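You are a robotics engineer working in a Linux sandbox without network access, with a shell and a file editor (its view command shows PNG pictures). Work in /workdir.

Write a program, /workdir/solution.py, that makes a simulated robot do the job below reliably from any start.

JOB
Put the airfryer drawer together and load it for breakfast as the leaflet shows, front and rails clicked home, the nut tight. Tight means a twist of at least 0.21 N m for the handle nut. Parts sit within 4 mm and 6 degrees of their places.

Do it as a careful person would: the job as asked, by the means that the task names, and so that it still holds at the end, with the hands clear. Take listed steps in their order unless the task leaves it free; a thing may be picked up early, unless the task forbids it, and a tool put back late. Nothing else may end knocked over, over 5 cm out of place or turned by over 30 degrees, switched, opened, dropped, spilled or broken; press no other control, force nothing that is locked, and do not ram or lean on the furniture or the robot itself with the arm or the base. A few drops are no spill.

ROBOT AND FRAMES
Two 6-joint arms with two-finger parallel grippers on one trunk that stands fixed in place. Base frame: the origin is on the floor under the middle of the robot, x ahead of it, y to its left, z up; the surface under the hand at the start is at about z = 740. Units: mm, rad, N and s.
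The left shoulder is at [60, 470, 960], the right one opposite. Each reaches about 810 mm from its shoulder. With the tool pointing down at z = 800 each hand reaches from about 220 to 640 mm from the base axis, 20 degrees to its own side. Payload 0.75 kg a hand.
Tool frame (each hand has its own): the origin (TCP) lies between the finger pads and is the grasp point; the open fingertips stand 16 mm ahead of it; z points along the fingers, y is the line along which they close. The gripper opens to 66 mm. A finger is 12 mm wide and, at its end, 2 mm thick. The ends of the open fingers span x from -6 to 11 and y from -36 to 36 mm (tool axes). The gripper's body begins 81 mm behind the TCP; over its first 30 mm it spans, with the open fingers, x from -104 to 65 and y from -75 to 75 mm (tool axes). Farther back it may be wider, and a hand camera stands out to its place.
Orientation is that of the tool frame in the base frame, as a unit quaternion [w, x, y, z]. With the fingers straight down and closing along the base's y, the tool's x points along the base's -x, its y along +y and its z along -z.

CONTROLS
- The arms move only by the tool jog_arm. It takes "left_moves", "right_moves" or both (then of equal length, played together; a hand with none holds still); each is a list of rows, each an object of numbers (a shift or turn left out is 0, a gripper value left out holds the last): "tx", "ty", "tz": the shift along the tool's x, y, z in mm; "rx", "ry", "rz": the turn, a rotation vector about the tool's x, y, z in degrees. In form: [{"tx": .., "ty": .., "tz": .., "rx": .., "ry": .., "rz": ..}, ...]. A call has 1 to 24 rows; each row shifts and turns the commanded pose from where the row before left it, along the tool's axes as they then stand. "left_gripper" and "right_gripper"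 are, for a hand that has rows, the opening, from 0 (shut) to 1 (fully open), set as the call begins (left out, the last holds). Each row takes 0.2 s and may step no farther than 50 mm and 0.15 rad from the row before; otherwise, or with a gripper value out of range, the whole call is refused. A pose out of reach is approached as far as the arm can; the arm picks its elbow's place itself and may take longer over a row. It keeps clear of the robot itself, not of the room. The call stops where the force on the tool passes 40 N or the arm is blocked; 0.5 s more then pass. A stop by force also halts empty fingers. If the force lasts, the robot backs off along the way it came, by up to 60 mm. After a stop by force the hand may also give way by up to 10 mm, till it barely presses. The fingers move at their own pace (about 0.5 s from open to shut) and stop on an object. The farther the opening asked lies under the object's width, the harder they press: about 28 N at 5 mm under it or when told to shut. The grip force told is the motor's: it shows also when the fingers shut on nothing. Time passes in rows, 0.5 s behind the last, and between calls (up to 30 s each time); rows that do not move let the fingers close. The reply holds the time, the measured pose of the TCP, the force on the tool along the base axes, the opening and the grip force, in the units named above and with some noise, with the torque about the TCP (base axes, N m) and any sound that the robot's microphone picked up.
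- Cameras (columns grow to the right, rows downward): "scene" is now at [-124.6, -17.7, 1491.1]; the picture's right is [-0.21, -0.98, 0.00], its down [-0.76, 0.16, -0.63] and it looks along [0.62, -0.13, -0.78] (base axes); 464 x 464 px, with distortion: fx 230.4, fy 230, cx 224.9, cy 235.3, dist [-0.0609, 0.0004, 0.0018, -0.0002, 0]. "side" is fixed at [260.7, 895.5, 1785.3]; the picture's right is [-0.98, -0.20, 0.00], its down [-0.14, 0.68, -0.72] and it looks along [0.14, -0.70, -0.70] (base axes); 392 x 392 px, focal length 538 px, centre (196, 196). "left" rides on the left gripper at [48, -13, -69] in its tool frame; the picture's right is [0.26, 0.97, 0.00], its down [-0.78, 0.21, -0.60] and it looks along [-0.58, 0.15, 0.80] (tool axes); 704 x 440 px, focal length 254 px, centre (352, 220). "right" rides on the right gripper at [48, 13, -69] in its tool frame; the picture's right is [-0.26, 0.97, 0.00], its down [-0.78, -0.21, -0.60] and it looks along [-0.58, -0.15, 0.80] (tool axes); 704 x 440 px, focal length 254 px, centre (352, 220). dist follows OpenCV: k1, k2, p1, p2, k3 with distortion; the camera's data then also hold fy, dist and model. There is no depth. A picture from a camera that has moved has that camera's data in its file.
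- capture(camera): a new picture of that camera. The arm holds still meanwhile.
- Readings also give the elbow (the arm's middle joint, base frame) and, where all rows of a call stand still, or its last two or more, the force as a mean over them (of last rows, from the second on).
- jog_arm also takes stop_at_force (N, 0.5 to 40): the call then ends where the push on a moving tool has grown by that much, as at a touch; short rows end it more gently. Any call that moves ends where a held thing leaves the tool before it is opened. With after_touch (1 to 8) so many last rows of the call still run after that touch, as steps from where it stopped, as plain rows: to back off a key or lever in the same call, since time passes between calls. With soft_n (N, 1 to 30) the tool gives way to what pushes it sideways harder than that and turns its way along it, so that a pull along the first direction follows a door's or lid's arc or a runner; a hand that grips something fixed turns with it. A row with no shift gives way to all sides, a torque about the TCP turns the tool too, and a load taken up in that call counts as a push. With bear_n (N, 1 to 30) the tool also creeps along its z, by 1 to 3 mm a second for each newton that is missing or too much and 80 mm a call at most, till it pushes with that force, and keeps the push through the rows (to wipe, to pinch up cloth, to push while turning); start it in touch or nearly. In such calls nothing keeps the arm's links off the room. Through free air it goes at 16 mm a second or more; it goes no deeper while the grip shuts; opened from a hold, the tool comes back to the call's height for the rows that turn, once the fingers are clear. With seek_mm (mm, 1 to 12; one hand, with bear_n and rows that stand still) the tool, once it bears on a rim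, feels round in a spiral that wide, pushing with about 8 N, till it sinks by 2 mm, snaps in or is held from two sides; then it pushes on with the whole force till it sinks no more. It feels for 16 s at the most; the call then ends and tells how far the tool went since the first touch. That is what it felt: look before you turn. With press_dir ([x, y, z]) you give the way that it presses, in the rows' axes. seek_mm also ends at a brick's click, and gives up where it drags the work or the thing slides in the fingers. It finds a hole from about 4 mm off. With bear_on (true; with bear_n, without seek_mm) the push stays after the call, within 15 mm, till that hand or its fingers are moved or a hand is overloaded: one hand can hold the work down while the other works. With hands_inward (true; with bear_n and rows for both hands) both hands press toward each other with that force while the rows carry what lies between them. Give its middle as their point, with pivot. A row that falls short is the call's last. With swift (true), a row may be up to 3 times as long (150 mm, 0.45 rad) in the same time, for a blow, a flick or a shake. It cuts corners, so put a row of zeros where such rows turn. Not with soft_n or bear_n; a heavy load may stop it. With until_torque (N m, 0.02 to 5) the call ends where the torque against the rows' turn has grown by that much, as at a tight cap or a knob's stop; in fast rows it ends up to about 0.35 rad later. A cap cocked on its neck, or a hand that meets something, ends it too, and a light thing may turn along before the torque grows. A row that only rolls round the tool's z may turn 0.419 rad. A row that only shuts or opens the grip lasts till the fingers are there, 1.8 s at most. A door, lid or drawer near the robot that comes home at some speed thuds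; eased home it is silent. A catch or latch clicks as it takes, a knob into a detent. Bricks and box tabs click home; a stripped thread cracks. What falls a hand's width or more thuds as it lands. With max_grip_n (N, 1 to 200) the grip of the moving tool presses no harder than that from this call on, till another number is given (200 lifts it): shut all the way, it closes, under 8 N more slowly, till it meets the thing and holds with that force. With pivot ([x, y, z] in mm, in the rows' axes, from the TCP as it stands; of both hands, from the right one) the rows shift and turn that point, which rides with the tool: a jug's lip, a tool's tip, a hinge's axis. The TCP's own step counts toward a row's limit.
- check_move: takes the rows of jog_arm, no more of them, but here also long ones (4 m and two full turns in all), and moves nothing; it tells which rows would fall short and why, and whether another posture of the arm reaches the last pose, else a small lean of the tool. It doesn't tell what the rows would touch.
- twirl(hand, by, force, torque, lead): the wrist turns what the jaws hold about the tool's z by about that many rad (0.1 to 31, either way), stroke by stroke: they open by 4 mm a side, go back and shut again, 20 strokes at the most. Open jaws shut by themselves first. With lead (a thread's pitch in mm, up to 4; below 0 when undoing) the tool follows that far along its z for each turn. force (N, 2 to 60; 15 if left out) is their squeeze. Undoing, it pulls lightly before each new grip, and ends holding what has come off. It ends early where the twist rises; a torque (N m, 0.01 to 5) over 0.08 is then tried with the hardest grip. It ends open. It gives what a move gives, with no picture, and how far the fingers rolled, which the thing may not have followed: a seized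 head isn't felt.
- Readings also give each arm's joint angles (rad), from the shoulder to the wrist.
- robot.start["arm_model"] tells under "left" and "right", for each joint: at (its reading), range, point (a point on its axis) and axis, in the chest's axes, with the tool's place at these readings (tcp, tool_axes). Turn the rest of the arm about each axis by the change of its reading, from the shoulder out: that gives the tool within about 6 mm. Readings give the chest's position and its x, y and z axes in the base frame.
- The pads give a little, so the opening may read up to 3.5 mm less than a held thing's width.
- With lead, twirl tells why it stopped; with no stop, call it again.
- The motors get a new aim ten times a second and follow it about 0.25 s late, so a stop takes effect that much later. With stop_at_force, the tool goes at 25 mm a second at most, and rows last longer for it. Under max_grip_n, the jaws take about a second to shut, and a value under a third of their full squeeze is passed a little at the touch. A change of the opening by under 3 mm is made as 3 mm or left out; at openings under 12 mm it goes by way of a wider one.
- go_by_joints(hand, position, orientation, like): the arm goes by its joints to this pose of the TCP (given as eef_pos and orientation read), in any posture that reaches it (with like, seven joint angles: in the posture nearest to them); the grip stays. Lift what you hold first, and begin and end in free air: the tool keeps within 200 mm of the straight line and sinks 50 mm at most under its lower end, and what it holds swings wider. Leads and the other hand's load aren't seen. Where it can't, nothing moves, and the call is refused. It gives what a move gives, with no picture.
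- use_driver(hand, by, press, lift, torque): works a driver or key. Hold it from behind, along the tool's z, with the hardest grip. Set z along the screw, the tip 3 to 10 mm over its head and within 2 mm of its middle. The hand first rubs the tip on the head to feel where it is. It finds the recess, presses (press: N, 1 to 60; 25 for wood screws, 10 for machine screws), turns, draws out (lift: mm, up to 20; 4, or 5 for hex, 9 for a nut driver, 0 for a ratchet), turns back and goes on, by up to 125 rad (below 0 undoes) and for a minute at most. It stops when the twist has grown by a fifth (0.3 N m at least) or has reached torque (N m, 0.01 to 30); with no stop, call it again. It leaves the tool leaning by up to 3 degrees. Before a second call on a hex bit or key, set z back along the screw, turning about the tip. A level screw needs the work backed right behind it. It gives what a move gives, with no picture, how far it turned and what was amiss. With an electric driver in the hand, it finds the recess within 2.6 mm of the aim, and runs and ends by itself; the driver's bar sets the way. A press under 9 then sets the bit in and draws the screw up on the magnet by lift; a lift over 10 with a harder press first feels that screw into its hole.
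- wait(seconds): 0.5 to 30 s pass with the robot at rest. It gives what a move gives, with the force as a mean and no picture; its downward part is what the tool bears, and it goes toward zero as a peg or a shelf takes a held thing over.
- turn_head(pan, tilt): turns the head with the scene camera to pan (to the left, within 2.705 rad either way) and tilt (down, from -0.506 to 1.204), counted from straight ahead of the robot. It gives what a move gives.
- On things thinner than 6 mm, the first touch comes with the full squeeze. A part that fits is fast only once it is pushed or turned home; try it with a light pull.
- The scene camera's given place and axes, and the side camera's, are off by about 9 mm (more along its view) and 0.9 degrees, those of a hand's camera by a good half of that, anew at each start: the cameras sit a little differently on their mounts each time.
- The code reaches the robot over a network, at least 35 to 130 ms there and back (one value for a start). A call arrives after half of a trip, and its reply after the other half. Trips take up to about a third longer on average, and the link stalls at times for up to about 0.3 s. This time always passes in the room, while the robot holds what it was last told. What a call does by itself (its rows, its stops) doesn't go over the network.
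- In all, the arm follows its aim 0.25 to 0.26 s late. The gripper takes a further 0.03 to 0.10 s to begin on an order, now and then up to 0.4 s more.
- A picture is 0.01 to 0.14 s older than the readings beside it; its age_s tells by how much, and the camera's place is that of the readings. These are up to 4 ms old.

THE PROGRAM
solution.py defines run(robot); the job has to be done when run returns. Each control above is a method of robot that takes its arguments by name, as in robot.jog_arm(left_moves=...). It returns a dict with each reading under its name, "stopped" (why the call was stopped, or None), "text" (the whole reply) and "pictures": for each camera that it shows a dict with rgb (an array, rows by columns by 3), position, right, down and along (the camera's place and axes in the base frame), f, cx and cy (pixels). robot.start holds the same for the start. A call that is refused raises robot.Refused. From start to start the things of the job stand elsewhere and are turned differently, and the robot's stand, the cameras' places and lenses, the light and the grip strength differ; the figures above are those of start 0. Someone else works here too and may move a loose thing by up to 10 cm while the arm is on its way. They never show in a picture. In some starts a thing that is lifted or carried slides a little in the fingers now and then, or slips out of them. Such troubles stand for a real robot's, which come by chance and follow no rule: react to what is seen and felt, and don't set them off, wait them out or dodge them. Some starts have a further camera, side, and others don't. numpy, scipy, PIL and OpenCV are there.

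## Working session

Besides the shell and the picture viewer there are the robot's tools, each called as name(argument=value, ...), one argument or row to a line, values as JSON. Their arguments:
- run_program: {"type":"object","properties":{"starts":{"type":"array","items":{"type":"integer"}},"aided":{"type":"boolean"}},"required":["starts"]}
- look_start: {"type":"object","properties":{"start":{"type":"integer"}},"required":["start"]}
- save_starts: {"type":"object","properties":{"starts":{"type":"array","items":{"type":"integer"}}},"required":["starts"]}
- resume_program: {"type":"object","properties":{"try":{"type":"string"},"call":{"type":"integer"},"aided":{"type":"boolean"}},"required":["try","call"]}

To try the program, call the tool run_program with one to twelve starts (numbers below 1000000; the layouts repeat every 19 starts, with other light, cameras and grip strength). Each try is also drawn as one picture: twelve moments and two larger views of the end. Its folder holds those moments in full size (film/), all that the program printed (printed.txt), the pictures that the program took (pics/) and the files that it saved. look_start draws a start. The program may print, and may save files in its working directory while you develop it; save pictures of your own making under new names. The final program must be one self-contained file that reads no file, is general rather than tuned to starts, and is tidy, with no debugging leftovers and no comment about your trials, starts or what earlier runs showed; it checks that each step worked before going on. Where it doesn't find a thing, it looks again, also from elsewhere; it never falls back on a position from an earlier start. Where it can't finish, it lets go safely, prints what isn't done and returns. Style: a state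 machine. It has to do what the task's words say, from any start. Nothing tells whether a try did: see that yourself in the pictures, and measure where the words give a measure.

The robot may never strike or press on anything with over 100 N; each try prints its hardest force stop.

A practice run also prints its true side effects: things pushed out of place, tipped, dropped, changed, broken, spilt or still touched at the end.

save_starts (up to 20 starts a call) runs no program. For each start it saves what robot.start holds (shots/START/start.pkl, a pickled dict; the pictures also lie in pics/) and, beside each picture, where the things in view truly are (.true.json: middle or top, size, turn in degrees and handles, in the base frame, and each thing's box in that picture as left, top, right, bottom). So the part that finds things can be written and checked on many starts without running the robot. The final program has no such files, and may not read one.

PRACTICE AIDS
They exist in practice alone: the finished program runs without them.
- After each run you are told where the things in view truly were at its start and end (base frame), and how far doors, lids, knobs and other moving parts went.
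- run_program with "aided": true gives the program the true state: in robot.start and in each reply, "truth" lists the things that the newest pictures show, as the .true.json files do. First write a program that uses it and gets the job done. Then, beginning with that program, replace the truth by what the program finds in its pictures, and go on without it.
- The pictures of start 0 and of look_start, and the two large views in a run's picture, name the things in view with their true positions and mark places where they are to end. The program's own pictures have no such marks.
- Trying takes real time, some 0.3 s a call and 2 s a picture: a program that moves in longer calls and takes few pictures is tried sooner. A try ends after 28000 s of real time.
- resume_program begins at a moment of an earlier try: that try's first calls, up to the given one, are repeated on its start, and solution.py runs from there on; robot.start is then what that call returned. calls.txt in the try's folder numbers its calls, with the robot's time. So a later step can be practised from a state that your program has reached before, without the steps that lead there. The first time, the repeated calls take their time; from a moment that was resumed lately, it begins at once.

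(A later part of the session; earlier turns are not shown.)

```bash
cd /workdir; cat src/j_grasp.py src/k_plan.py
```

```text
# ---------------------------------------------------------------- ways to hold the parts

PAD = np.array([1.5, 0., 10.])


class Grasp:
    """The tool's pose in a part's frame, with the pads on point and closing along across.

    The fingers lean by tilt from the direction toward. Only some grasps serve to put the part into its seat;
    some have one finger inside the part. Some take the part askew about its x, and it turns straight as they shut."""

    def __init__(self, point, across, toward, tilt, width, spare, cost=0., squeeze=200., seats=True, inside=False, askew=0.):
        along = rot(across * tilt * DEG) @ toward
        R = np.c_[np.cross(across, along), across, along]
        self.T, self.point = pose(point - R @ PAD, R), np.array(point, float)
        self.take = pose(self.point) @ pose(R=rx(askew * DEG)) @ pose(-self.point) @ self.T
        self.width, self.opening, self.squeeze, self.seats = width, min(OPEN, width + spare), squeeze, seats
        self.release, self.inside, self.tilt, self.cost = width + 9, inside, tilt, cost + (tilt / 40) ** 2 + abs(askew) / 15


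def pinches(points, directions, width, spare, toward=(-UP,), most=50, cost=lambda point: 0., **how):
    return [Grasp(point, k * across, way, tilt, width, spare, cost(point), **how) for point in points for across in directions
            for way in toward for k in (1, -1) for tilt in range(-most, most + 1, 10)]


AROUND = [rz(a * DEG) @ EX for a in range(0, 180, 15)]
GRASPS = {
    'pan': (pinches([(x, k * 78.5, 64) for x in (0, -50, 50) for k in (1, -1)], [EY], 3., 22, cost=lambda p: abs(p[0]) / 80)
            + pinches([(k * 93.5, y, 64) for y in (0, -40, 40) for k in (1, -1)], [EX], 3., 22, cost=lambda p: abs(p[1]) / 80)),
    'front': (pinches([(0, y, 76) for y in (0, -20, 20)], [EX], 19.6, 14, cost=lambda p: abs(p[1]) / 20)
              + pinches([(25, 0, 34)], [EY], 27., 16, [ry(-15 * DEG) @ -EX], seats=False)),
    'handle': [grasp for askew in (0, -18, 18) for grasp in
               pinches([(32, 0, 9), (32, 0, 13)], [EY], 24.4, 16, cost=lambda p: (p[2] - 9) / 6, askew=askew)],
    'nut': pinches([(0, 0, 10)], AROUND, 29.4, 16, most=30),
    'plate': pinches([(0, 0, 39)], [EX], 7.8, 20) + pinches([(0, 0, 39)], [EY], 29.2, 18, cost=lambda p: .3),
    'mould': [grasp for a in range(0, 360, 15) for R in [rz(a * DEG)] for grasp in
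              pinches([R @ (21.1, 0, 33)], [R @ ry(6 * DEG) @ EX], 4., 16, [R @ ry(6 * DEG) @ -UP], 30, inside=True)],
    'rail': (pinches([(x, 0, 11) for x in (0, -40, 40)], [EY], 11., 16, cost=lambda p: abs(p[0]) / 25)
             + pinches([(0, 0, 14)], [EY], 11., 9, cost=lambda p: 1.)
             + [grasp for k in (1, -1) for grasp in
                pinches([(x, k * 2.5, 13) for x in (0, -40, 40)], [UP], 26., 14, [-k * EY], 40, seats=False)]),
    'spit': pinches([(0, y, .5) for y in (0, -20, 20)], [EX], 22., 10, cost=lambda p: abs(p[1]) / 20, squeeze=4.)}


def strain(hand, T):
    """How awkward it is for a hand to be at each of many poses; infinite where it can't."""
    arm = hand.arm
    q = arm.solve(T) - hand.known.x[hand.offset]
    span, trunk = np.maximum(arm.span(q), arm.stretch(T) - 4), np.full(T.shape[:-2], np.inf)
    usable = (span < REACH - 5) & np.all((q > JOINT_LOW + .1) & (q < JOINT_HIGH - .1), -1)
    near = usable & (np.minimum(T[..., 0, 3], T[..., 0, 3] - 170 * T[..., 0, 2]) < 320)
    trunk[near] = arm.trunk_gap(T[near])
    cost = ((np.maximum(0, span - 540) / 50) ** 2 + (np.maximum(0, span - 570) / 12) ** 2 + (np.maximum(0, 30 - trunk) / 12) ** 2
            + (q[..., 3] / 1.5) ** 2 + (q[..., 5] / 2.8) ** 4 + (np.maximum(0, .6 - q[..., 4]) / .3) ** 2)
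    return np.where(usable & (trunk > 0), cost + 2 * hand.misgivings(T), np.inf)


def backed(T, way):
    return T @ pose((0, 0, -way))
# ---------------------------------------------------------------- planning how a part gets to its place

REGRASP = 3.
FAN = np.array([rz(a)[:2, 0] for a in np.arange(16) * np.pi / 8], np.float32)


class Plan:
    """A hand takes a part with a grasp, perhaps passes it on at a meeting, and it ends at target."""

    def __init__(self, cost, part, hand, grasp, twin, target, meeting=None, second=None):
        self.cost, self.part, self.hand, self.grasp, self.start = cost, part, hand, grasp, part.T @ twin
        self.target, self.meeting, self.second, self.final = target, meeting, second, False


def cheapest(*plans):
    return min((plan for plan in plans if plan), key=lambda plan: plan.cost, default=None)


def in_order(costs, most):
    """The indices of the lowest finite costs, the lowest first."""
    order = np.argsort(costs, axis=None)[:most]
    return zip(*np.unravel_index(order[np.isfinite(costs.ravel()[order])], costs.shape))


def efforts(hand, grasps, poses, rise, taking=False):
    """For each pose of a part and each grasp, how awkward it is to hold or take the part there, and so high above."""
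    T = np.asarray(poses)[:, None] @ np.array([grasp.take if taking else grasp.T for grasp in grasps])
    costs, near = np.full(T.shape[:2], np.inf), hand.arm.stretch(T) < REACH
    costs[near] = strain(hand, T[near])
    if rise:
        costs[near] += np.where(np.isfinite(strain(hand, lifted(T[near], rise))), 0, np.inf)
    return costs


def try_seats(world):
    """Notes for each seat the cost of each grasp, by the room that the parts before it leave to the fingers."""
    near = [(world.pan.shape, np.eye(4))]
    for part in world.leaflet:
        T, costs = part.seat.on(np.eye(4)), []
        for grasp in GRASPS[part.kind.name]:
            room = min(least_gap(hand_bodies(backed(T @ grasp.T, way), grasp.release), near, 6., 1.) for way in (0, 25))
            costs.append(grasp.cost + (6 - room) / 4 if grasp.seats and room >= 1 else np.inf)
        part.seat.costs = np.array(costs)
        near.append((part.shape, T))


def seating_efforts(hand, part, seats, most=np.inf):
    """For each pose of its seat and each grasp up to some cost, how awkward it is to put a part in."""
    grasps, usable = GRASPS[part.kind.name], np.flatnonzero(part.seat.costs < most)
    costs = np.full((len(seats), len(grasps)), np.inf)
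    costs[:, usable] = efforts(hand, [grasps[g] for g in usable], seats, part.seat.entry + 22)
    return costs + part.seat.costs


def tightness(world, hand, part, T, grasp, near, taking=False):
    """A cost for how little room the fingers have to take or leave a part at T; infinite if there is none."""
    room, tool, width = (6., T @ grasp.take, grasp.opening) if taking else (6., T @ grasp.T, grasp.release)
    for way in (0, 25):
        bodies = hand.bodies(backed(tool, way), width)
        room = least_gap(bodies, near, room, .5)
        if room < .5 or not world.clear(bodies, [(world.board.shape, world.board.T)] + [(part.shape, T)] * (not grasp.inside), .2):
            return np.inf
    return (6 - room) / 4


def neighbours(world, part):
    return world.obstacles(but=(part, world.board), hands=())


def takes(world, part, hand):
    """For each grasp, the cost of taking a part from where it lies, and the twin of its pose that serves best."""
    grasps, twins, known, near = GRASPS[part.kind.name], part.kind.twins, {}, neighbours(world, part)
    if part.carried:
        return np.array([0 if grasp is hand.grasp else np.inf for grasp in grasps]), twins[:1] * len(grasps)
    costs = .5 * efforts(hand, grasps, part.T @ np.array(twins), 35, taking=True)
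    for k, g in zip(*np.nonzero(np.isfinite(costs))):
        key = np.round(twins[k] @ grasps[g].take + .0123, 2).tobytes()
        if key not in known:
            known[key] = tightness(world, hand, part, part.T @ twins[k], grasps[g], near, taking=True)
        costs[k, g] += known[key]
    return costs.min(0), [twins[k] for k in costs.argmin(0)]


def plan_direct(world, part, starts, targets, ends):
    """The best way for one hand; starts holds what takes tells, and ends the costs by target and grasp, for each hand."""
    grasps, near, best = GRASPS[part.kind.name], neighbours(world, part), None
    for hand, (costs, twins) in starts.items():
        total = costs + ends[hand]
        for t, g in in_order(total, 250):
            if best and total[t, g] >= best.cost:
                break
            cost = total[t, g] + tightness(world, hand, part, targets[t], grasps[g], near)
            if np.isfinite(cost):
                best = cheapest(best, Plan(cost, part, hand, grasps[g], twins[g], targets[t]))
    return best


def meetings(part):
    """Poses of a part in the air between the hands."""
    return np.array([pose((x, 0, 960), rz(yaw * DEG) @ ry(pitch * DEG) @ rx(roll * DEG)) @ pose(-part.kind.middle)
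                     for x in (330, 400) for yaw in range(0, 360, 30) for pitch in (-25, 0, 25) for roll in range(0, 360, 45)])


def plan_handover(world, part, starts, targets, ends):
    """The best way on which one hand passes a part to the other."""
    grasps, places, near, best = GRASPS[part.kind.name], meetings(part), neighbours(world, part), None
    there = {hand: efforts(hand, grasps, places, 0) for hand in world.hands.values()}
    for giver, (costs, twins) in starts.items():
        taker = world.other(giver)
        giving, taking = there[giver] + costs, there[taker] + ends[taker].min(0) + REGRASP
        pairs = np.array([(column[:, None] + taking).min(0) for column in giving.T])
        for a, b in in_order(pairs, 1500):
            if best and pairs[a, b] >= best.cost:
                break
            first, second = grasps[a], grasps[b]
            if np.linalg.norm(first.point - second.point) < 30:
                continue
            place = places[np.argmin(giving[:, a] + taking[:, b])]
            if all(least_gap(giver.bodies(backed(place @ first.T, one), first.opening),
                             taker.bodies(backed(place @ second.T, other), second.opening), 12, 12) >= 12
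                   for one, other in ((0, 0), (0, 30), (30, 0))):
                for t, in in_order(ends[taker][:, b], 10):
                    cost = (pairs[a, b] + ends[taker][t, b] - ends[taker][:, b].min()
                            + tightness(world, taker, part, targets[t], second, near))
                    if np.isfinite(cost):
                        best = cheapest(best, Plan(cost, part, giver, first, twins[a], targets[t], place, second))
    return best


def plan_way(world, part, starts, targets, ends):
    plan = plan_direct(world, part, starts, targets, ends)
    if part.kind.passable and (plan is None or plan.cost > REGRASP + 1):
        plan = cheapest(plan, plan_handover(world, part, starts, targets, ends))
    return plan


def ground(corners, step=12.):
    """Points all over the ground that lies under a convex body."""
    rim = cv2.convexHull(corners[:, :2].astype(np.float32))[:, 0].astype(float)
    edge = np.vstack([np.linspace(a, b, int(np.linalg.norm(b - a) / step) + 2)[:-1] for a, b in zip(rim, np.roll(rim, -1, 0))])
    points = np.vstack([edge.mean(0) + (edge - edge.mean(0)) * share for share in (1, .66, .33)])
    return points[np.unique(np.round(points / step * 2), axis=0, return_index=True)[1]]


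def grounds(world, but):
    """The ground that each loose part takes up, and the rack."""
    taken = {part: ground(apply(part.T, part.shape.all)) for part in world.parts
             if part.found and part is not but and not part.rides_on(but) and not part.carried}
    taken[world.board] = ground(apply(world.board.T, np.vstack(world.board.shape.corners[1:])))
    return taken


def ground_gaps(corners, poses, points):
    """How far the ground under a convex body keeps from points, in each of many upright poses."""
    reach = (corners[:, :2] @ FAN.T).max(0).astype(np.float32)
    gaps = []
    for T in np.array_split(poses, len(poses) * len(points) // 20000 + 1):
        local = ((points - T[:, None, :2, 3]) @ T[:, :2, :2]).astype(np.float32)
        gaps.append((np.tensordot(FAN, local, (1, 2)) - reach[:, None, None]).max(0).min(1))
    return np.concatenate(gaps)


def free_spots(world, part, reserved):
    """Upright poses of a part on the board that are clear of the others and of reserved ground, and a cost for each."""
    n, B = 5000, world.board.T
    places = apply(B, np.c_[world.rng.uniform(-1, 1, (n, 2)) * BOARD_HALF, np.zeros(n)])
    poses = nudged(part.kind.rests[0][0], np.c_[places, np.zeros((n, 2)), world.rng.uniform(0, 2 * np.pi, n)])
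    corners = .75 * box(*np.c_[part.shape.low, part.shape.high].ravel())
    seen_as = inv(B) @ poses
    on_board = corners @ seen_as[:, :2, :3].transpose(0, 2, 1) + seen_as[:, None, :2, 3]
    poses = poses[np.all(np.abs(on_board) < BOARD_HALF - 10, (1, 2)) & (poses[:, 0, 3] < 630)]
    room = np.min([ground_gaps(part.shape.all, poses, points) for points in [reserved, *grounds(world, part).values()]], 0)
    costs = np.where(room > 12, np.square(np.maximum(0, 45 - room) / 18), np.inf)
    if part.carried and part.came_from is not None:
        poses, costs = np.vstack([poses, [part.came_from]]), np.r_[costs, 8.]
    best = np.array([k for k, in in_order(costs, 400)], int)
    return poses[best], costs[best]


def plan_aside(world, part, starts, seatings, reserved):
    """The best way to set a part down upright where it is out of the way, and easily taken to its seat."""
    spots, costs = free_spots(world, part, reserved)
    if not len(spots):
        return None
    grasps = GRASPS[part.kind.name]
    there = {hand: .5 * efforts(hand, grasps, spots, 35) for hand in starts}
    onward = np.min([(there[hand] + seatings[hand]).min(1) for hand in starts], 0)
    onward = np.minimum(onward, min(costs.min() for costs in seatings.values()) + 2 * REGRASP)
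    from_above = [grasp.cost if grasp.T[2, 2] < -.3 else np.inf for grasp in grasps]
    return plan_way(world, part, starts, spots, {hand: there[hand] + from_above + (costs + onward)[:, None] for hand in starts})


def plan_clearing(world, part, way, wanted=()):
    """The best way to take a part out of the way on which the pan is to be dragged, and off other ground that is wanted."""
    starts = {hand: takes(world, part, hand) for hand in world.hands.values()}
    seatings = {hand: seating_efforts(hand, part, [part.seat.on(way[-1])]) for hand in starts}
    reserved = np.vstack([ground(apply(T, world.pan.shape.all), 25) for T in way] + [drawer_ground(way[-1]), *wanted])
    return plan_aside(world, part, starts, {hand: np.minimum(costs, 20) for hand, costs in seatings.items()}, reserved)


def plan_fitting(world, part):
    """The best way to put a part into its seat, or else somewhere from where it can be put there."""
    starts = {hand: takes(world, part, hand) for hand in world.hands.values()}
    seatings = {hand: seating_efforts(hand, part, [part.seat.T]) for hand in starts}
    plan = plan_way(world, part, starts, [part.seat.T], seatings)
    if plan:
        plan.final = True
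    if plan is None or plan.cost > REGRASP + min(costs.min() for costs in seatings.values()) + 1:
        detour = plan_aside(world, part, starts, seatings, drawer_ground(world.pan.T))
        if detour:
            detour.cost += REGRASP + 2 * part.detours
        plan = cheapest(plan, detour)
    return plan


def plan_making_room(world, part):
    """The best way to take away the nearest loose part without which there would be a way for this one."""
    others = [other for other in world.parts if other.found and other.parent is None and other.detours < 4
              and other not in (part, world.pan, *world.spits)]
    plan, hidden = None, []
    for other in sorted(others, key=lambda other: np.linalg.norm(other.middle - part.middle)):
        hidden.append(other)
        other.found = False
        plan = plan_fitting(world, part)
        if plan:
            break
    for other in hidden:
        other.found = True
    return plan and plan_clearing(world, hidden[-1], [world.pan.T], [ground(apply(T, part.shape.all)) for T in (plan.start, plan.target)])


# ---------------------------------------------------------------- planning where the pan goes

DRAWER = np.vstack([box(-95, 118, -85, 85, 0, 1), box(118, 222, -20, 20, 0, 1)])
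STRIDE, SWING = 20., 15 * DEG
CLEARING = {'rail': 1., 'mould': 2., 'nut': 2., 'handle': 2., 'front': 4., 'plate': 5., 'spit': 30., 'board': 99.}


def drawer_ground(T):
    return ground(apply(T, DRAWER))


def nut_grips(seat):
    """The two poses of the tool from which the nut is turned, with the fingers clear of the front."""
    return np.array([seat @ pose((0, 0, 13), rz(a) @ DOWN) @ pose(-PAD * UP) for a in (np.pi, 0)])


def station_costs(world, poses):
    """How awkward all the work that is left would be with the pan in each of many poses."""
    costs = np.zeros(len(poses))
    for part in world.parts:
        if part.seat and not part.seated:
            hands = world.hands.values() if part.kind.name == 'rail' else [min(
                world.hands.values(), key=lambda hand: np.linalg.norm(hand.arm.shoulder - part.middle))]
            most = part.seat.costs.min() + 1.05
            effort = np.min([seating_efforts(hand, part, part.seat.on(poses), most).min(1) for hand in hands], 0)
            costs += np.minimum(effort - part.seat.costs.min(), 12) * (1.5 if part.seat.feel else 1)
    if not world.nut_tight:
        grips = nut_grips(world.nut.seat.on(poses))
        costs += np.minimum(np.min([strain(hand, grips).min(0) for hand in world.hands.values()], 0), 30)
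    seen_as = inv(world.board.T) @ poses
    pressed = np.array([(112, 0, 0), (-70, 78, 0), (70, 78, 0), (-70, -78, 0), (70, -78, 0)])[:, None]
    beyond = np.abs(np.sum(seen_as[:, :2, :3] * pressed[:, None], -1) + seen_as[:, :2, 3]) - BOARD_HALF
    return costs + np.maximum(beyond.max((0, 2)) + 4, 0) / 3


def plan_drag(world, fixed):
    """The way on which the pan is best dragged to where both hands can work in it, and the parts that are in that way."""
    pan, start = world.pan, world.pan.T
    origin = np.r_[start[:2, 3], yaw_of(start)]
    xs = range(min(0, int((355 - origin[0]) / STRIDE)), max(1, int((520 - origin[0]) / STRIDE) + 1))
    ys = range(min(0, int((-160 - origin[1]) / STRIDE)), max(0, int((160 - origin[1]) / STRIDE)) + 1)
    nodes = list(itertools.product(xs, ys, range(24)))
    index, places = {node: k for k, node in enumerate(nodes)}, origin + np.array(nodes) * [STRIDE, STRIDE, SWING]
    poses = nudged(pose((0, 0, BOARD_TOP)), np.c_[places[:, :2], np.zeros((len(nodes), 3)), places[:, 2]])
    first, taken = index[0, 0, 0], grounds(world, pan)
    body = np.vstack([apply(inv(start) @ thing.T, thing.shape.all) for thing in world.things if thing is pan or thing.rides_on(pan)])
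    gone = np.linalg.norm(places[:, :2] - origin[:2], axis=1) + 100 * np.abs(wrap(places[:, 2] - origin[2]))
    gaps = np.array([ground_gaps(body, poses, points) for points in taken.values()])
    blocked = gaps < np.minimum(14, gaps[:, first, None] - 1 + .05 * gone)
    behind = np.max((inv(world.board.T) @ poses)[:, 1] @ np.c_[body, np.ones(len(body))].T, 1)
    allowed = behind < max(behind[first] + 5, BOARD_HALF[1] + 40)

    stations = np.flatnonzero((places[:, 0] < 480) & (np.abs(places[:, 1]) < 100) | (np.arange(len(nodes)) == first))
    endings = dict(zip(stations, station_costs(world, poses[stations])))
    crowded = dict(zip(stations, np.array([ground_gaps(DRAWER, poses[stations], points) < 16 for points in taken.values()]).T))
    prices = np.array([CLEARING['board' if thing in fixed else thing.kind.name] for thing in taken])
    queue, reached, best = [(0., first, first, np.zeros(len(taken), bool))], {}, (np.inf,)
    offers = {first: 0.}
    while queue and queue[0][0] < best[0]:
        cost, k, before, moved = heapq.heappop(queue)
        if k in reached:
            continue
        reached[k] = before
        if k in endings:
            total = cost + endings[k] + prices @ (crowded[k] & ~moved)
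            best = (total, k, moved | crowded[k]) if total < best[0] else best
        for step in itertools.product((-1, 0, 1), repeat=3):
            n = index.get((nodes[k][0] + step[0], nodes[k][1] + step[1], (nodes[k][2] + step[2]) % 24))
            if n is not None and n not in reached and allowed[n]:
                far = 1 + max(0, places[n, 0] - 450) / 80
                offer = (cost + .04 * np.hypot(step[0], step[1]) + .07 * far * abs(step[2]) + .8 * (k == first)
                         + prices @ (blocked[:, n] & ~moved))
                if offer < offers.get(n, np.inf):
                    offers[n] = offer
                    heapq.heappush(queue, (offer, n, k, moved | blocked[:, n]))
    way = [best[1]]
    while way[-1] != first:
        way.append(reached[way[-1]])
    blockers = [thing for thing, moved in zip(taken, best[2]) if moved and thing not in fixed]
    return poses[way[::-1]], sorted(blockers, key=lambda thing: -CLEARING[thing.kind.name])


def plan_pull(world, way):
    """The hand and the grasp that take the pan farthest along its way, and the part of the way that they cover."""
    pan, near, options = world.pan, neighbours(world, world.pan), []
    for hand in world.hands.values():
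        grasps = GRASPS['pan']
        costs = efforts(hand, grasps, way, 5) + [grasp.cost for grasp in grasps]
        costs[0, np.isinf(efforts(hand, grasps, way[:1], 35)[0])] = np.inf
        rolls = hand.arm.solve(way[:, None] @ np.array([grasp.T for grasp in grasps]))
        costs[1:][np.abs(np.diff(rolls, axis=0)).max(2) > .8] = np.inf
        worst = np.maximum.accumulate(costs)
        merits = .5 * worst - np.arange(len(way))[:, None] * 4 / len(way)
        for k, g in in_order(merits[1:], 400):
            options.append((merits[k + 1, g], len(options), hand, grasps[g], k + 2))
    for _, _, hand, grasp, n in sorted(options):
        if all(np.isfinite(tightness(world, hand, pan, T, grasp, near, taking=True)) for T in way[:n]):
            return hand, grasp, way[1:n]
    raise Trouble('neither hand can get hold of the pan')
```

```bash
cd /workdir; cat src/h_find.py src/g_world.py
```

```text
# ---------------------------------------------------------------- following and finding things in pictures

FAIR, SURE = .58, .73
HALF_TURN = pose(R=rz(np.pi))


def nudged(poses, d):
    """Many poses, each with its own nudge."""
    out = np.array(np.broadcast_to(poses, (len(d), 4, 4)))
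    out[:, :3, :3] = Rotation.from_rotvec(d[:, 3:]).as_matrix() @ out[:, :3, :3]
    out[:, :3, 3] += d[:, :3]
    return out


def distinct(points, scores, apart, most):
    """The indices of the best few that lie apart from each other; points has a row of numbers for each."""
    order, chosen = np.argsort(-scores), []
    while len(order) and len(chosen) < most:
        chosen.append(order[0])
        order = order[np.linalg.norm(points[order] - points[order[0]], axis=1) > apart]
    return np.array(chosen, int)


def best_fit(known, picture, edges, starts, doubt):
    """Fits from each of several starts, and keeps the fit with the most support."""
    before, results = (known.x, known.P), []
    for start in starts:
        known.x, known.P = before[0].copy(), before[1].copy()
        support = fit(known, picture, edges, start, doubt)
        results.append((sum(support[f] * edges[f].weight.sum() for f in edges), known.x, known.P, support))
    _, known.x, known.P, support = max(results, key=lambda result: result[0])
    return support


def acquire(world, picture, edges):
    """Fits edges that may be far off, all by the same motion: many such motions are tried first."""
    known, C = world.known, picture.camera.T
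    G = next(iter(edges)).motion() - picture.camera.motion()
    S = G @ known.P @ G.T + np.diag(spread(.01, .001) ** 2)
    root = np.linalg.cholesky(S)
    room = Edges.joined([e.moved(pose(-CENTRE) @ frame.T) for frame, e in edges.items()]).thinned(90)
    draws = world.rng.normal(size=(4000, 6)) * 1.2
    for blur, step in ((9, .45), (6, .3), (4, .2), (3, .12), (2, 0)):
        scores = picture.match(room, inv(C) @ nudged(pose(CENTRE), draws @ root.T), blur) - .004 * np.sum(draws ** 2, 1)
        best = draws[distinct(draws, scores, .8, 25 if step else 3)]
        draws = np.vstack([best, np.repeat(best, 60, 0) + world.rng.normal(size=(60 * len(best), 6)) * step])
    return best_fit(known, picture, edges, [known.x + known.P @ G.T @ np.linalg.solve(S, root @ d) for d in best], 2.5)


def regain(world, picture, root, sigma, enough=1.):
    """Seeks a part or a hand that may have shifted by sigma, with all that rides on it, unless it has enough support.
    Keeps the new fit if that is the better one, and tells the support."""
    def in_view():
        edges = {thing: world.in_view(picture, thing) for thing in world.things if thing is root or thing.rides_on(root)}
        return {thing: e for thing, e in edges.items() if e.weight.sum() > 6}

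    def mean(support):
        return sum(support[thing] * e.weight.sum() for thing, e in edges.items()) / max(1, sum(e.weight.sum() for e in edges.values()))

    known, edges = world.known, in_view()
    before, old = (known.x.copy(), known.P.copy()), mean({thing: support_of(picture, thing, e) for thing, e in edges.items()})
    if not edges or old > enough:
        return old
    root.loosen(sigma)
    acquire(world, picture, edges)
    edges = in_view()
    new = mean(fit(known, picture, edges, doubt=1.5)) if edges else 0.
    if new < old + .06:
        known.x, known.P = before
    return max(old, new)


def support_of(picture, frame, edges):
    return float(np.average(Trace(picture, frame, edges, 3).pull(np.zeros(len(edges)), .8)[1], weights=edges.weight))


def track(world, picture):
    """Fits all that a picture should show, and tells the support for each such thing. If they don't fit well,
    it tries what comes of doubting the camera's place."""
    known, results = world.known, []
    before = known.x.copy(), known.P.copy()
    for doubted in (False, True):
        if doubted:
            known.x, known.P = before
            picture.camera.parent.loosen(spread(7., 1.5))
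        seen = register(world, picture)
        loose = [sighting for thing, sighting in seen.items() if not thing.carried]
        evidence, amount = sum(each.evidence for each in loose), sum(each.amount for each in loose)
        results.append((evidence - doubted * (4 + .03 * amount), known.x, known.P, seen))
        if evidence >= .27 * amount or picture.camera.parent is None:
            break
    _, known.x, known.P, seen = max(results, key=lambda result: result[0])
    return seen


def register(world, picture):
    def in_view():
        edges = {thing: world.in_view(picture, thing) for thing in world.things}
        return {thing: e for thing, e in edges.items() if e.weight.sum() > 6}

    known, edges = world.known, in_view()
    loose = {thing: e for thing, e in edges.items() if not thing.carried}
    if not loose or min(Trace(picture, thing, e).doubt(known.P) for thing, e in loose.items()) < 3.5:
        return settle_on(known, picture, edges, None)
    before = known.x.copy(), known.P.copy()
    acquire(world, picture, loose)
    start, edges = known.x, in_view()
    known.x, known.P = before
    return settle_on(known, picture, edges, 2., start)


def settle_on(known, picture, edges, doubt, start=None):
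    """Fits edges, leaving out the things that get no support."""
    before, seen = (known.x.copy(), known.P.copy()), {}
    while edges:
        support = fit(known, picture, edges, start, doubt)
        seen.update({thing: Sighting(share, edges[thing].weight.sum()) for thing, share in support.items()})
        if min(support.values()) > .4:
            break
        known.x, known.P = before[0].copy(), before[1].copy()
        edges = {thing: e for thing, e in edges.items() if support[thing] > .4}
    return seen


class Sighting:
    """What share of a thing's edges a picture bore out, and how much edge there was to see."""

    def __init__(self, share, amount):
        self.share, self.amount, self.evidence = share, amount, (share - .45) * amount


def on_top(world, kind, rest, x, y, yaw):
    """The poses of a part that lies at these places: on the board, on the table, or across the board's edge."""
    n, B = len(x), world.board.T
    poses = nudged(rest, np.c_[np.zeros((n, 5)), yaw])
    poses[:, :3, 3] = Rotation.from_rotvec(np.outer(yaw, UP)).apply(rest[:3, 3]) + np.c_[x, y, np.full(n, BOARD_TOP)]
    local = apply(inv(B), np.c_[x, y, np.full(n, BOARD_TOP)])[:, :2]
    axis = np.argmax(np.abs(local) - BOARD_HALF, 1)
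    beyond = np.max(np.abs(local) - BOARD_HALF, 1)
    out = B[:3, axis].T * np.sign(local[np.arange(n), axis])[:, None]
    corners = apply(rest, kind.shape.all)
    foot = Rotation.from_rotvec(np.outer(-yaw, UP)).apply(out) @ corners[corners[:, 2] < 3].T
    step = BOARD_TOP - TABLE_TOP
    across = (beyond > 0) & (beyond + foot.min(1) < 0)
    tilt = np.where(across, np.arcsin(step / np.maximum(beyond + foot.max(1), 2 * step)), 0)
    hinge = np.c_[x, y, np.full(n, BOARD_TOP)] - out * beyond[:, None]
    turn = Rotation.from_rotvec(np.cross(UP, out) * tilt[:, None])
    poses[:, :3, :3], poses[:, :3, 3] = turn.as_matrix() @ poses[:, :3, :3], hinge + turn.apply(poses[:, :3, 3] - hinge)
    poses[:, 2, 3] -= step * ((beyond > 0) & ~across)
    if kind is KINDS['spit']:
        poses[:, 2, 3] += RACK_RISE * (np.abs(local - RACK_MIDDLE) < RACK_HALF).all(1)
    return poses


def at_rest(world, part):
    """The pose in which a part comes to stand that is let go upright."""
    x, y, _ = part.middle[:, None]
    return on_top(world, part.kind, part.kind.rests[0][0], x, y, np.array([yaw_of(part.T)]))[0]


def resting_doubt(world, thing, T):
    """How unsure a part's pose is that was just seen or put there; near the board's edge it may be tilted."""
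    corners = apply(inv(world.board.T) @ T, thing.shape.all)
    beyond = np.max(np.abs(corners[:, :2]) - BOARD_HALF, 1)
    if beyond.min() < 8 and beyond.max() > -3:
        return spread((4, 4, 2), (*[min(8, 300 / thing.shape.radius)] * 2, 4))
    return spread((4, 4, .3), (.5, .5, 4))


def rate(picture, kind, poses, blur):
    """How well a part matches a picture in each of many poses."""
    seen_as = inv(picture.camera.T) @ poses
    eyes = -np.einsum('nji,nj->ni', seen_as[:, :3, :3], seen_as[:, :3, 3]) - kind.middle
    keys = np.round(np.c_[unit(eyes) * 3.5, 2 * np.log(np.linalg.norm(eyes, axis=1))]).astype(int)
    keys, group = np.unique(keys, axis=0, return_inverse=True)
    scores = np.zeros(len(poses))
    for k, key in enumerate(map(tuple, keys)):
        if key not in kind.shape.views:
            eye = kind.middle + unit(np.add(key[:3], .01)) * np.exp(key[3] / 2)
            kind.shape.views[key] = edges_of(kind.shape, eye, 100.).thinned(56)
        members = np.flatnonzero(group.ravel() == k)
        scores[members] = picture.match(kind.shape.views[key], seen_as[members], blur)
    return scores


def coloured(picture, thing, poses):
    """Whether most spots of a part are in plain view, and have its colour, in each of many poses."""
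    seen_as = inv(picture.camera.T) @ poses
    X = thing.kind.spots @ seen_as[:, :3, :3].transpose(0, 2, 1) + seen_as[:, None, :3, 3]
    uv = picture.project(X)
    free = picture.free(uv) & (X[..., 2] > 30)
    right = picture.shows(thing.colour, uv) & free
    return (free.mean(1) > .55) & (right.sum(1) >= .7 * free.sum(1))


def candidates(world, picture, thing, centre, radius):
    """The few poses within radius of centre in which a part matches a picture best."""
    kind, found = thing.kind, []
    scale = np.linalg.norm(picture.camera.T[:3, 3] - centre) / picture.focal[0]
    step = np.clip(kind.shape.radius / 8, 5, 12) * np.clip(scale, .7, 1.3)
    grid = np.mgrid[-radius:radius + 1:step, -radius:radius + 1:step].reshape(2, -1).T
    grid = grid[np.linalg.norm(grid, axis=1) <= radius] + centre[:2]
    for rest, period in kind.rests:
        turn = 1.2 * step / kind.shape.radius
        inside = np.c_[grid, np.full(len(grid), BOARD_TOP + apply(rest, kind.spots.mean(0))[2])]
        X = apply(inv(picture.camera.T), inside)
        near = grid[picture.free(picture.project(X)) & (X[:, 2] > 30) & picture.shows(thing.colour, picture.project(X), 3)]
        yaws = np.arange(0, max(period, 1e-3), turn)
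        draws = np.c_[np.repeat(near, len(yaws), 0), np.tile(yaws, len(near))]
        for shrink, most in ((.5, 30), (.3, 12), (.15, 6), (0, 3)):
            if not len(draws):
                break
            poses = on_top(world, kind, rest, *draws.T)
            right = coloured(picture, thing, poses)
            draws, poses = draws[right], poses[right]
            if not len(draws):
                break
            scores = rate(picture, kind, poses, max(1.3, 1.3 * shrink * step / scale))
            cycle = draws[:, 2] * 2 * np.pi / max(period, 1e-3) * (period > 0)
            best = distinct(np.c_[draws[:, :2], 30 * np.cos(cycle), 30 * np.sin(cycle)], scores, 1.5 * step, most)
            if not shrink:
                found += [(scores[k], poses[k]) for k in best]
            noise = world.rng.normal(size=(40 * len(best), 3)) * shrink * [step, step, turn * (period > 0)]
            draws = np.vstack([draws[best], np.repeat(draws[best], 40, 0) + noise])
    found.sort(key=lambda each: -each[0])
    return [T for score, T in found[:4] if score > max(.36, found[0][0] - .2)]


def try_poses(world, picture, thing, poses, least=FAIR, doubt=resting_doubt, parent=None, plain=.55):
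    """Fits a part from each of some poses, and keeps the best fit, if that is a good one."""
    known, others = world.known, [other for other in world.things if other not in (thing, world.board) and not other.rides_on(thing)]
    before, results = (known.x.copy(), known.P.copy(), thing.nominal, thing.parent, thing.found), []
    for T in poses:
        thing.put(T if parent is None else inv(parent.T) @ T, doubt(world, thing, T), parent)
        edges = world.in_view(picture, thing)
        whole = edges_of(thing.shape, apply(inv(T), picture.camera.T[:3, 3]), picture.focal[0]).weight.sum()
        if edges.weight.sum() > max(5, plain * whole):
            sighting = Sighting(fit(known, picture, {thing: edges}, doubt=2.5)[thing], edges.weight.sum())
            rivals = [other for other in others if parent is None and gap(thing.shape, thing.T, other.shape, other.T, 0) < -3]
            if sighting.share > least and all(other.best.share < min(SURE, sighting.share) for other in rivals):
                results.append((sighting, rivals, (known.x.copy(), known.P.copy(), thing.nominal, parent, True)))
        known.x, known.P = before[0].copy(), before[1].copy()
    sighting, rivals, state = max(results, key=lambda result: result[0].evidence, default=(None, [], before))
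    known.x, known.P, thing.nominal, thing.parent, thing.found = state
    thing.best = sighting or thing.best
    for other in rivals:
        other.found = False
    return sighting


def find(world, picture, thing, centre, radius, least=FAIR):
    """Searches a picture for a part that lies within radius of centre, and has at least so much support."""
    picture.blind = blind_spots(world, picture, thing)
    poses = candidates(world, picture, thing, centre, radius)
    picture.blind = None
    if thing.votes:
        poses = [T if abs(wrap(yaw_of(T) - yaw_of(thing.T))) < np.pi / 2 else T @ HALF_TURN for T in poses]
    if thing.found and np.linalg.norm(thing.middle[:2] - centre[:2]) < radius:
        poses = [thing.T] + [T for T in poses if not thing.kind.alike(T, thing.T)]
    return try_poses(world, picture, thing, poses, least)


def blind_spots(world, picture, but):
    """The pixels that are taken by the hands and by known parts."""
    C, mask = picture.camera.T, np.zeros(picture.size[::-1], np.uint8)
    bodies = [(thing.shape, thing.T) for thing in world.parts
              if thing.found and thing is not but and (thing.parent or thing.best.share >= SURE or thing.kind is getattr(but, 'kind', None))]
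    for hand in world.hands.values():
        bodies += hand.bodies()[:2 if picture.camera is hand.camera else 4]
    for shape, T in bodies:
        for corners in shape.corners:
            X = apply(inv(C) @ T, corners)
            if X[:, 2].max() > 20:
                X[:, 2] = np.maximum(X[:, 2], 3)
                cv2.fillConvexPoly(mask, cv2.convexHull(np.clip(picture.project(X), -9e3, 9e3).astype(np.int32)), 1)
    return mask > 0


def take_white(world, picture):
    """Tells a picture the colour of the board in it."""
    grid = np.mgrid[-440:441:20, -155:156:20, 0:1].reshape(3, -1).T
    X = apply(inv(picture.camera.T) @ world.board.T, grid)
    picture.blind = blind_spots(world, picture, None)
    uv = picture.project(X)
    colours = picture.colour_at(uv[picture.free(uv) & (X[:, 2] > 30)])
    picture.blind = None
    if len(colours) > 15:
        picture.camera.white = np.median(colours[colours.min(1) >= np.median(colours.min(1))], 0)


def weigh_ends(world, picture, part):
    """Lets a picture vote on which end of a part has the badge, and turns the part round if the votes are for that."""
    badge, C = part.kind.badge, picture.camera.T
    if badge is None or not part.found or (part is world.pan and world.front.parent is part):
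        return
    picture.blind = blind_spots(world, picture, part)
    for vote, T in ((1, part.T), (-1, part.T @ HALF_TURN)):
        X = apply(inv(C) @ T, badge)
        uv = picture.project(X)
        plain = picture.free(uv) & (X[:, 2] > 30)
        if part is world.pan:
            plain &= ~part.shape.hides(apply(HALF_TURN @ inv(T), C[:3, 3]), apply(HALF_TURN, badge), 4.)
        dark = picture.shows('charcoal' if part is world.pan else 'black', uv[plain], int(part is not world.pan))
        part.votes = min(4., part.votes + vote * (2 * dark.sum() - len(dark)) / len(badge))
    picture.blind = None
    if part.votes < 0:
        part.nominal, part.votes = part.nominal @ HALF_TURN, -part.votes


def find_board(world, picture):
    """The board lies across the robot's view, with its rack on the right."""
    known, board = world.known, world.board
    x, y, yaw = (a.ravel() for a in np.mgrid[340:640:10, -340:300:14, -112:-67:2.5])
    poses = nudged(pose((0, 0, BOARD_TOP)), np.c_[x, y, np.zeros((len(x), 3)), yaw * DEG])
    edges = edges_of(board.shape, np.array([0, -600., 700.]), 100.).thinned(80)
    scores = picture.match(edges, inv(picture.camera.T) @ poses, 3.)
    before, results = (known.x.copy(), known.P.copy()), []
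    for k in distinct(np.c_[x, y, 7 * yaw], scores, 30, 6):
        board.put(poses[k], spread((30, 30, .1), (.03, .03, 3)))
        share = fit(known, picture, {board: world.in_view(picture, board)}, doubt=4.)[board]
        results.append((share, known.x, known.P, poses[k]))
        known.x, known.P = before[0].copy(), before[1].copy()
    share, known.x, known.P, board.nominal = max(results, key=lambda result: result[0])
    return share


def take_stock(world, picture, parts):
    """Checks loose parts against a picture, and searches it for those that are missing or in doubt."""
    seen = track(world, picture)
    take_white(world, picture)
    middle = world.board.T[:3, 3] if picture.camera.parent is None else np.r_[picture.camera.T[:2, 3], BOARD_TOP]
    for part in parts:
        if part in seen and seen[part].amount > .8 * part.best.amount:
            if not find(world, picture, part, part.middle, 25) and seen[part].share < .5:
                part.found = False
        if not part.found or part.best.share < SURE:
            find(world, picture, part, middle, 560, part.best.share + .06 if part.found else FAIR)
    for part in world.parts if picture.camera.parent else [world.pan]:
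        weigh_ends(world, picture, part)
# ---------------------------------------------------------------- the world: hands, parts, and looking at them

AIM_PIXEL = np.array([0., -.38, 1.])
HANDLE_LEAD = 3.5  # degrees: the nut takes the handle along by about as much when it comes down on it


class World:
    def __init__(self, robot):
        self.rig, self.known, self.rng = Rig(robot), Filter(), np.random.default_rng(0)
        self.hands = {side: Hand(self.known, arm) for side, arm in self.rig.arms.items()}
        self.scene_camera = None
        self.board, self.pan, self.front, self.handle, self.nut, self.plate = (Thing(self.known, *what) for what in (
            ('board', 'grey'), ('pan', 'dark'), ('front', 'dark'), ('handle', 'slate'), ('nut', 'red'), ('plate', 'black')))
        self.moulds = [Thing(self.known, 'mould', colour) for colour in ('teal', 'teal', 'orange', 'orange')]
        self.rails = [Thing(self.known, 'rail', 'grey') for _ in range(2)]
        self.spits = [Thing(self.known, 'spit', 'pink') for _ in range(4)]
        self.parts = [self.pan, self.front, self.plate, self.nut, *self.moulds, *self.spits, self.handle, *self.rails]
        self.leaflet = [self.front, self.handle, self.nut, self.plate, *self.moulds, *self.rails, *self.spits]
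        self.front.seat = Seat(self.pan, (107.5, 0, 10), 25.4, 18., push=16., feel=4., aside=12.)
        self.handle.seat = Seat(self.front, (26.4, 0, 45), 30., 4.5, feel=5., aside=10., over=10., turn=HANDLE_LEAD)
        self.nut.seat = Seat(self.front, (26.4, 0, 69), 6.5, 3.7, feel=6., aside=10., over=10.)
        self.plate.seat = Seat(self.pan, (0, 0, 3.6), 68., 6., play=2.)
        for mould, (x, y) in zip(self.moulds, ((-45, 36), (45, -36), (45, 36), (-45, -36))):
            mould.seat = Seat(self.plate, (x, y, 0), 15., 6.)
        for rail, y in zip(self.rails, (78.5, -78.5)):
            rail.seat = Seat(self.pan, (0, y, 65.6), 17.4, 8., push=18., feel=3.)
        for spit, x in zip(self.spits, (-60, -20, 20, 60)):
            spit.seat = Seat(self.pan, (x, -.5, 83.3), 10., 4.5)
        self.nut_tight = False

    @property
    def things(self):
        return [thing for thing in [self.board] + self.parts if thing.found]

    def other(self, hand):
        return self.hands['left' if hand.arm.side == 'right' else 'right']

    def share_out(self):
        """Of two loose parts that are alike, the one more to the left gets the seat that is more to the left."""
        for a, b in (self.moulds[:2], self.moulds[2:], self.rails):
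            crossed = (a.middle[1] - b.middle[1]) * (a.seat.T[1, 3] - b.seat.T[1, 3]) < 0
            if crossed and all(part.found and part.parent is None and not part.misses for part in (a, b)):
                i, j = self.leaflet.index(a), self.leaflet.index(b)
                self.leaflet[i], self.leaflet[j], a.seat, b.seat = b, a, b.seat, a.seat

    # room

    def obstacles(self, but=(), hands=None):
        """Shapes and poses of all that is known, but for some things or hands and what rides on them."""
        bodies = [(thing.shape, thing.T) for thing in self.things if not any(thing is one or thing.rides_on(one) for one in but)]
        return bodies + [body for hand in (self.hands.values() if hands is None else hands) if hand not in but for body in hand.bodies()]

    def room(self, bodies, obstacles, enough=30., need=-np.inf):
        """How far bodies keep from obstacles, the table and what stands behind the board."""
        corners = np.vstack([apply(T, shape.all) for shape, T in bodies])
        least = min(enough, corners[:, 2].min() - TABLE_TOP)
        if self.board.found:
            behind = apply(inv(self.board.T), corners)
            least = min(least, np.min(BOARD_HALF[1] + 95 + .3 * behind[:, 2] - behind[:, 1]))
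        return least_gap(bodies, obstacles, least, need)

    def clear(self, bodies, obstacles, need):
        return self.room(bodies, obstacles, need, need) >= need

    # pictures

    def take(self, hand=None):
        """A picture from a hand's camera, or from the head's."""
        name = hand.arm.side if hand else 'scene'
        data = self.rig.call('capture', camera=name)['pictures'][name]
        C = pose(data['position'], square_up(np.c_[data['right'], data['down'], data['along']]))
        if hand:
            hand.see(C)
        elif self.scene_camera is None:
            self.scene_camera = Camera(self.known, C, spread(9., .8))
        for each in self.hands.values():
            each.catch_up()
        camera = hand.camera if hand else self.scene_camera
        camera.picture = Picture(data, camera)
        return camera.picture

    def in_view(self, picture, thing):
        """The edges of a thing that a picture should show."""
        C, T = picture.camera.T, thing.T
        edges = edges_of(thing.shape, apply(inv(T), C[:3, 3]), picture.focal[0])
        X = apply(inv(C) @ T, edges.point)
        edges = edges.pick((X[:, 2] > 25) & picture.within(picture.project(X)))
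        blinds = [(other.shape, other.T, -.25) for other in self.things if other is not thing]
        for hand in self.hands.values():
            blinds += [(shape, B, 1.) for shape, B in hand.bodies()[:2 if picture.camera is hand.camera else 4]]
        for shape, B, margin in blinds:
            if len(edges):
                edges = edges.pick(~shape.hides(apply(inv(B), C[:3, 3]), apply(inv(B) @ T, edges.point), margin))
        return edges.thinned(260) if len(edges) else edges

    def views(self, hand, target, distance, heights=(90, 75, 60), rolls=range(0, 360, 20)):
        """Poses of the tool from which its camera has target clear of the fingers, with their joint angles."""
        aim = unit(hand.camera.local[:3, :3] @ AIM_PIXEL)
        side = unit(np.cross(aim, UP))
        for height in heights:
            for bearing in range(0, 360, 30) if height < 90 else (0,):
                out = rz(bearing * DEG) @ ry(-height * DEG)[:, 0]
                level = rz(bearing * DEG)[:, 1]
                R0 = np.c_[-out, level, np.cross(-out, level)] @ np.c_[aim, side, np.cross(aim, side)].T
                for roll in rolls:
                    R = rot(out * roll * DEG) @ R0
                    T = pose(target + out * distance - R @ hand.camera.local[:3, 3], R)
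                    q = hand.joints_for(T)
                    if hand.arm.reaches(T, q, 8):
                        yield T, q, (height, bearing)
```

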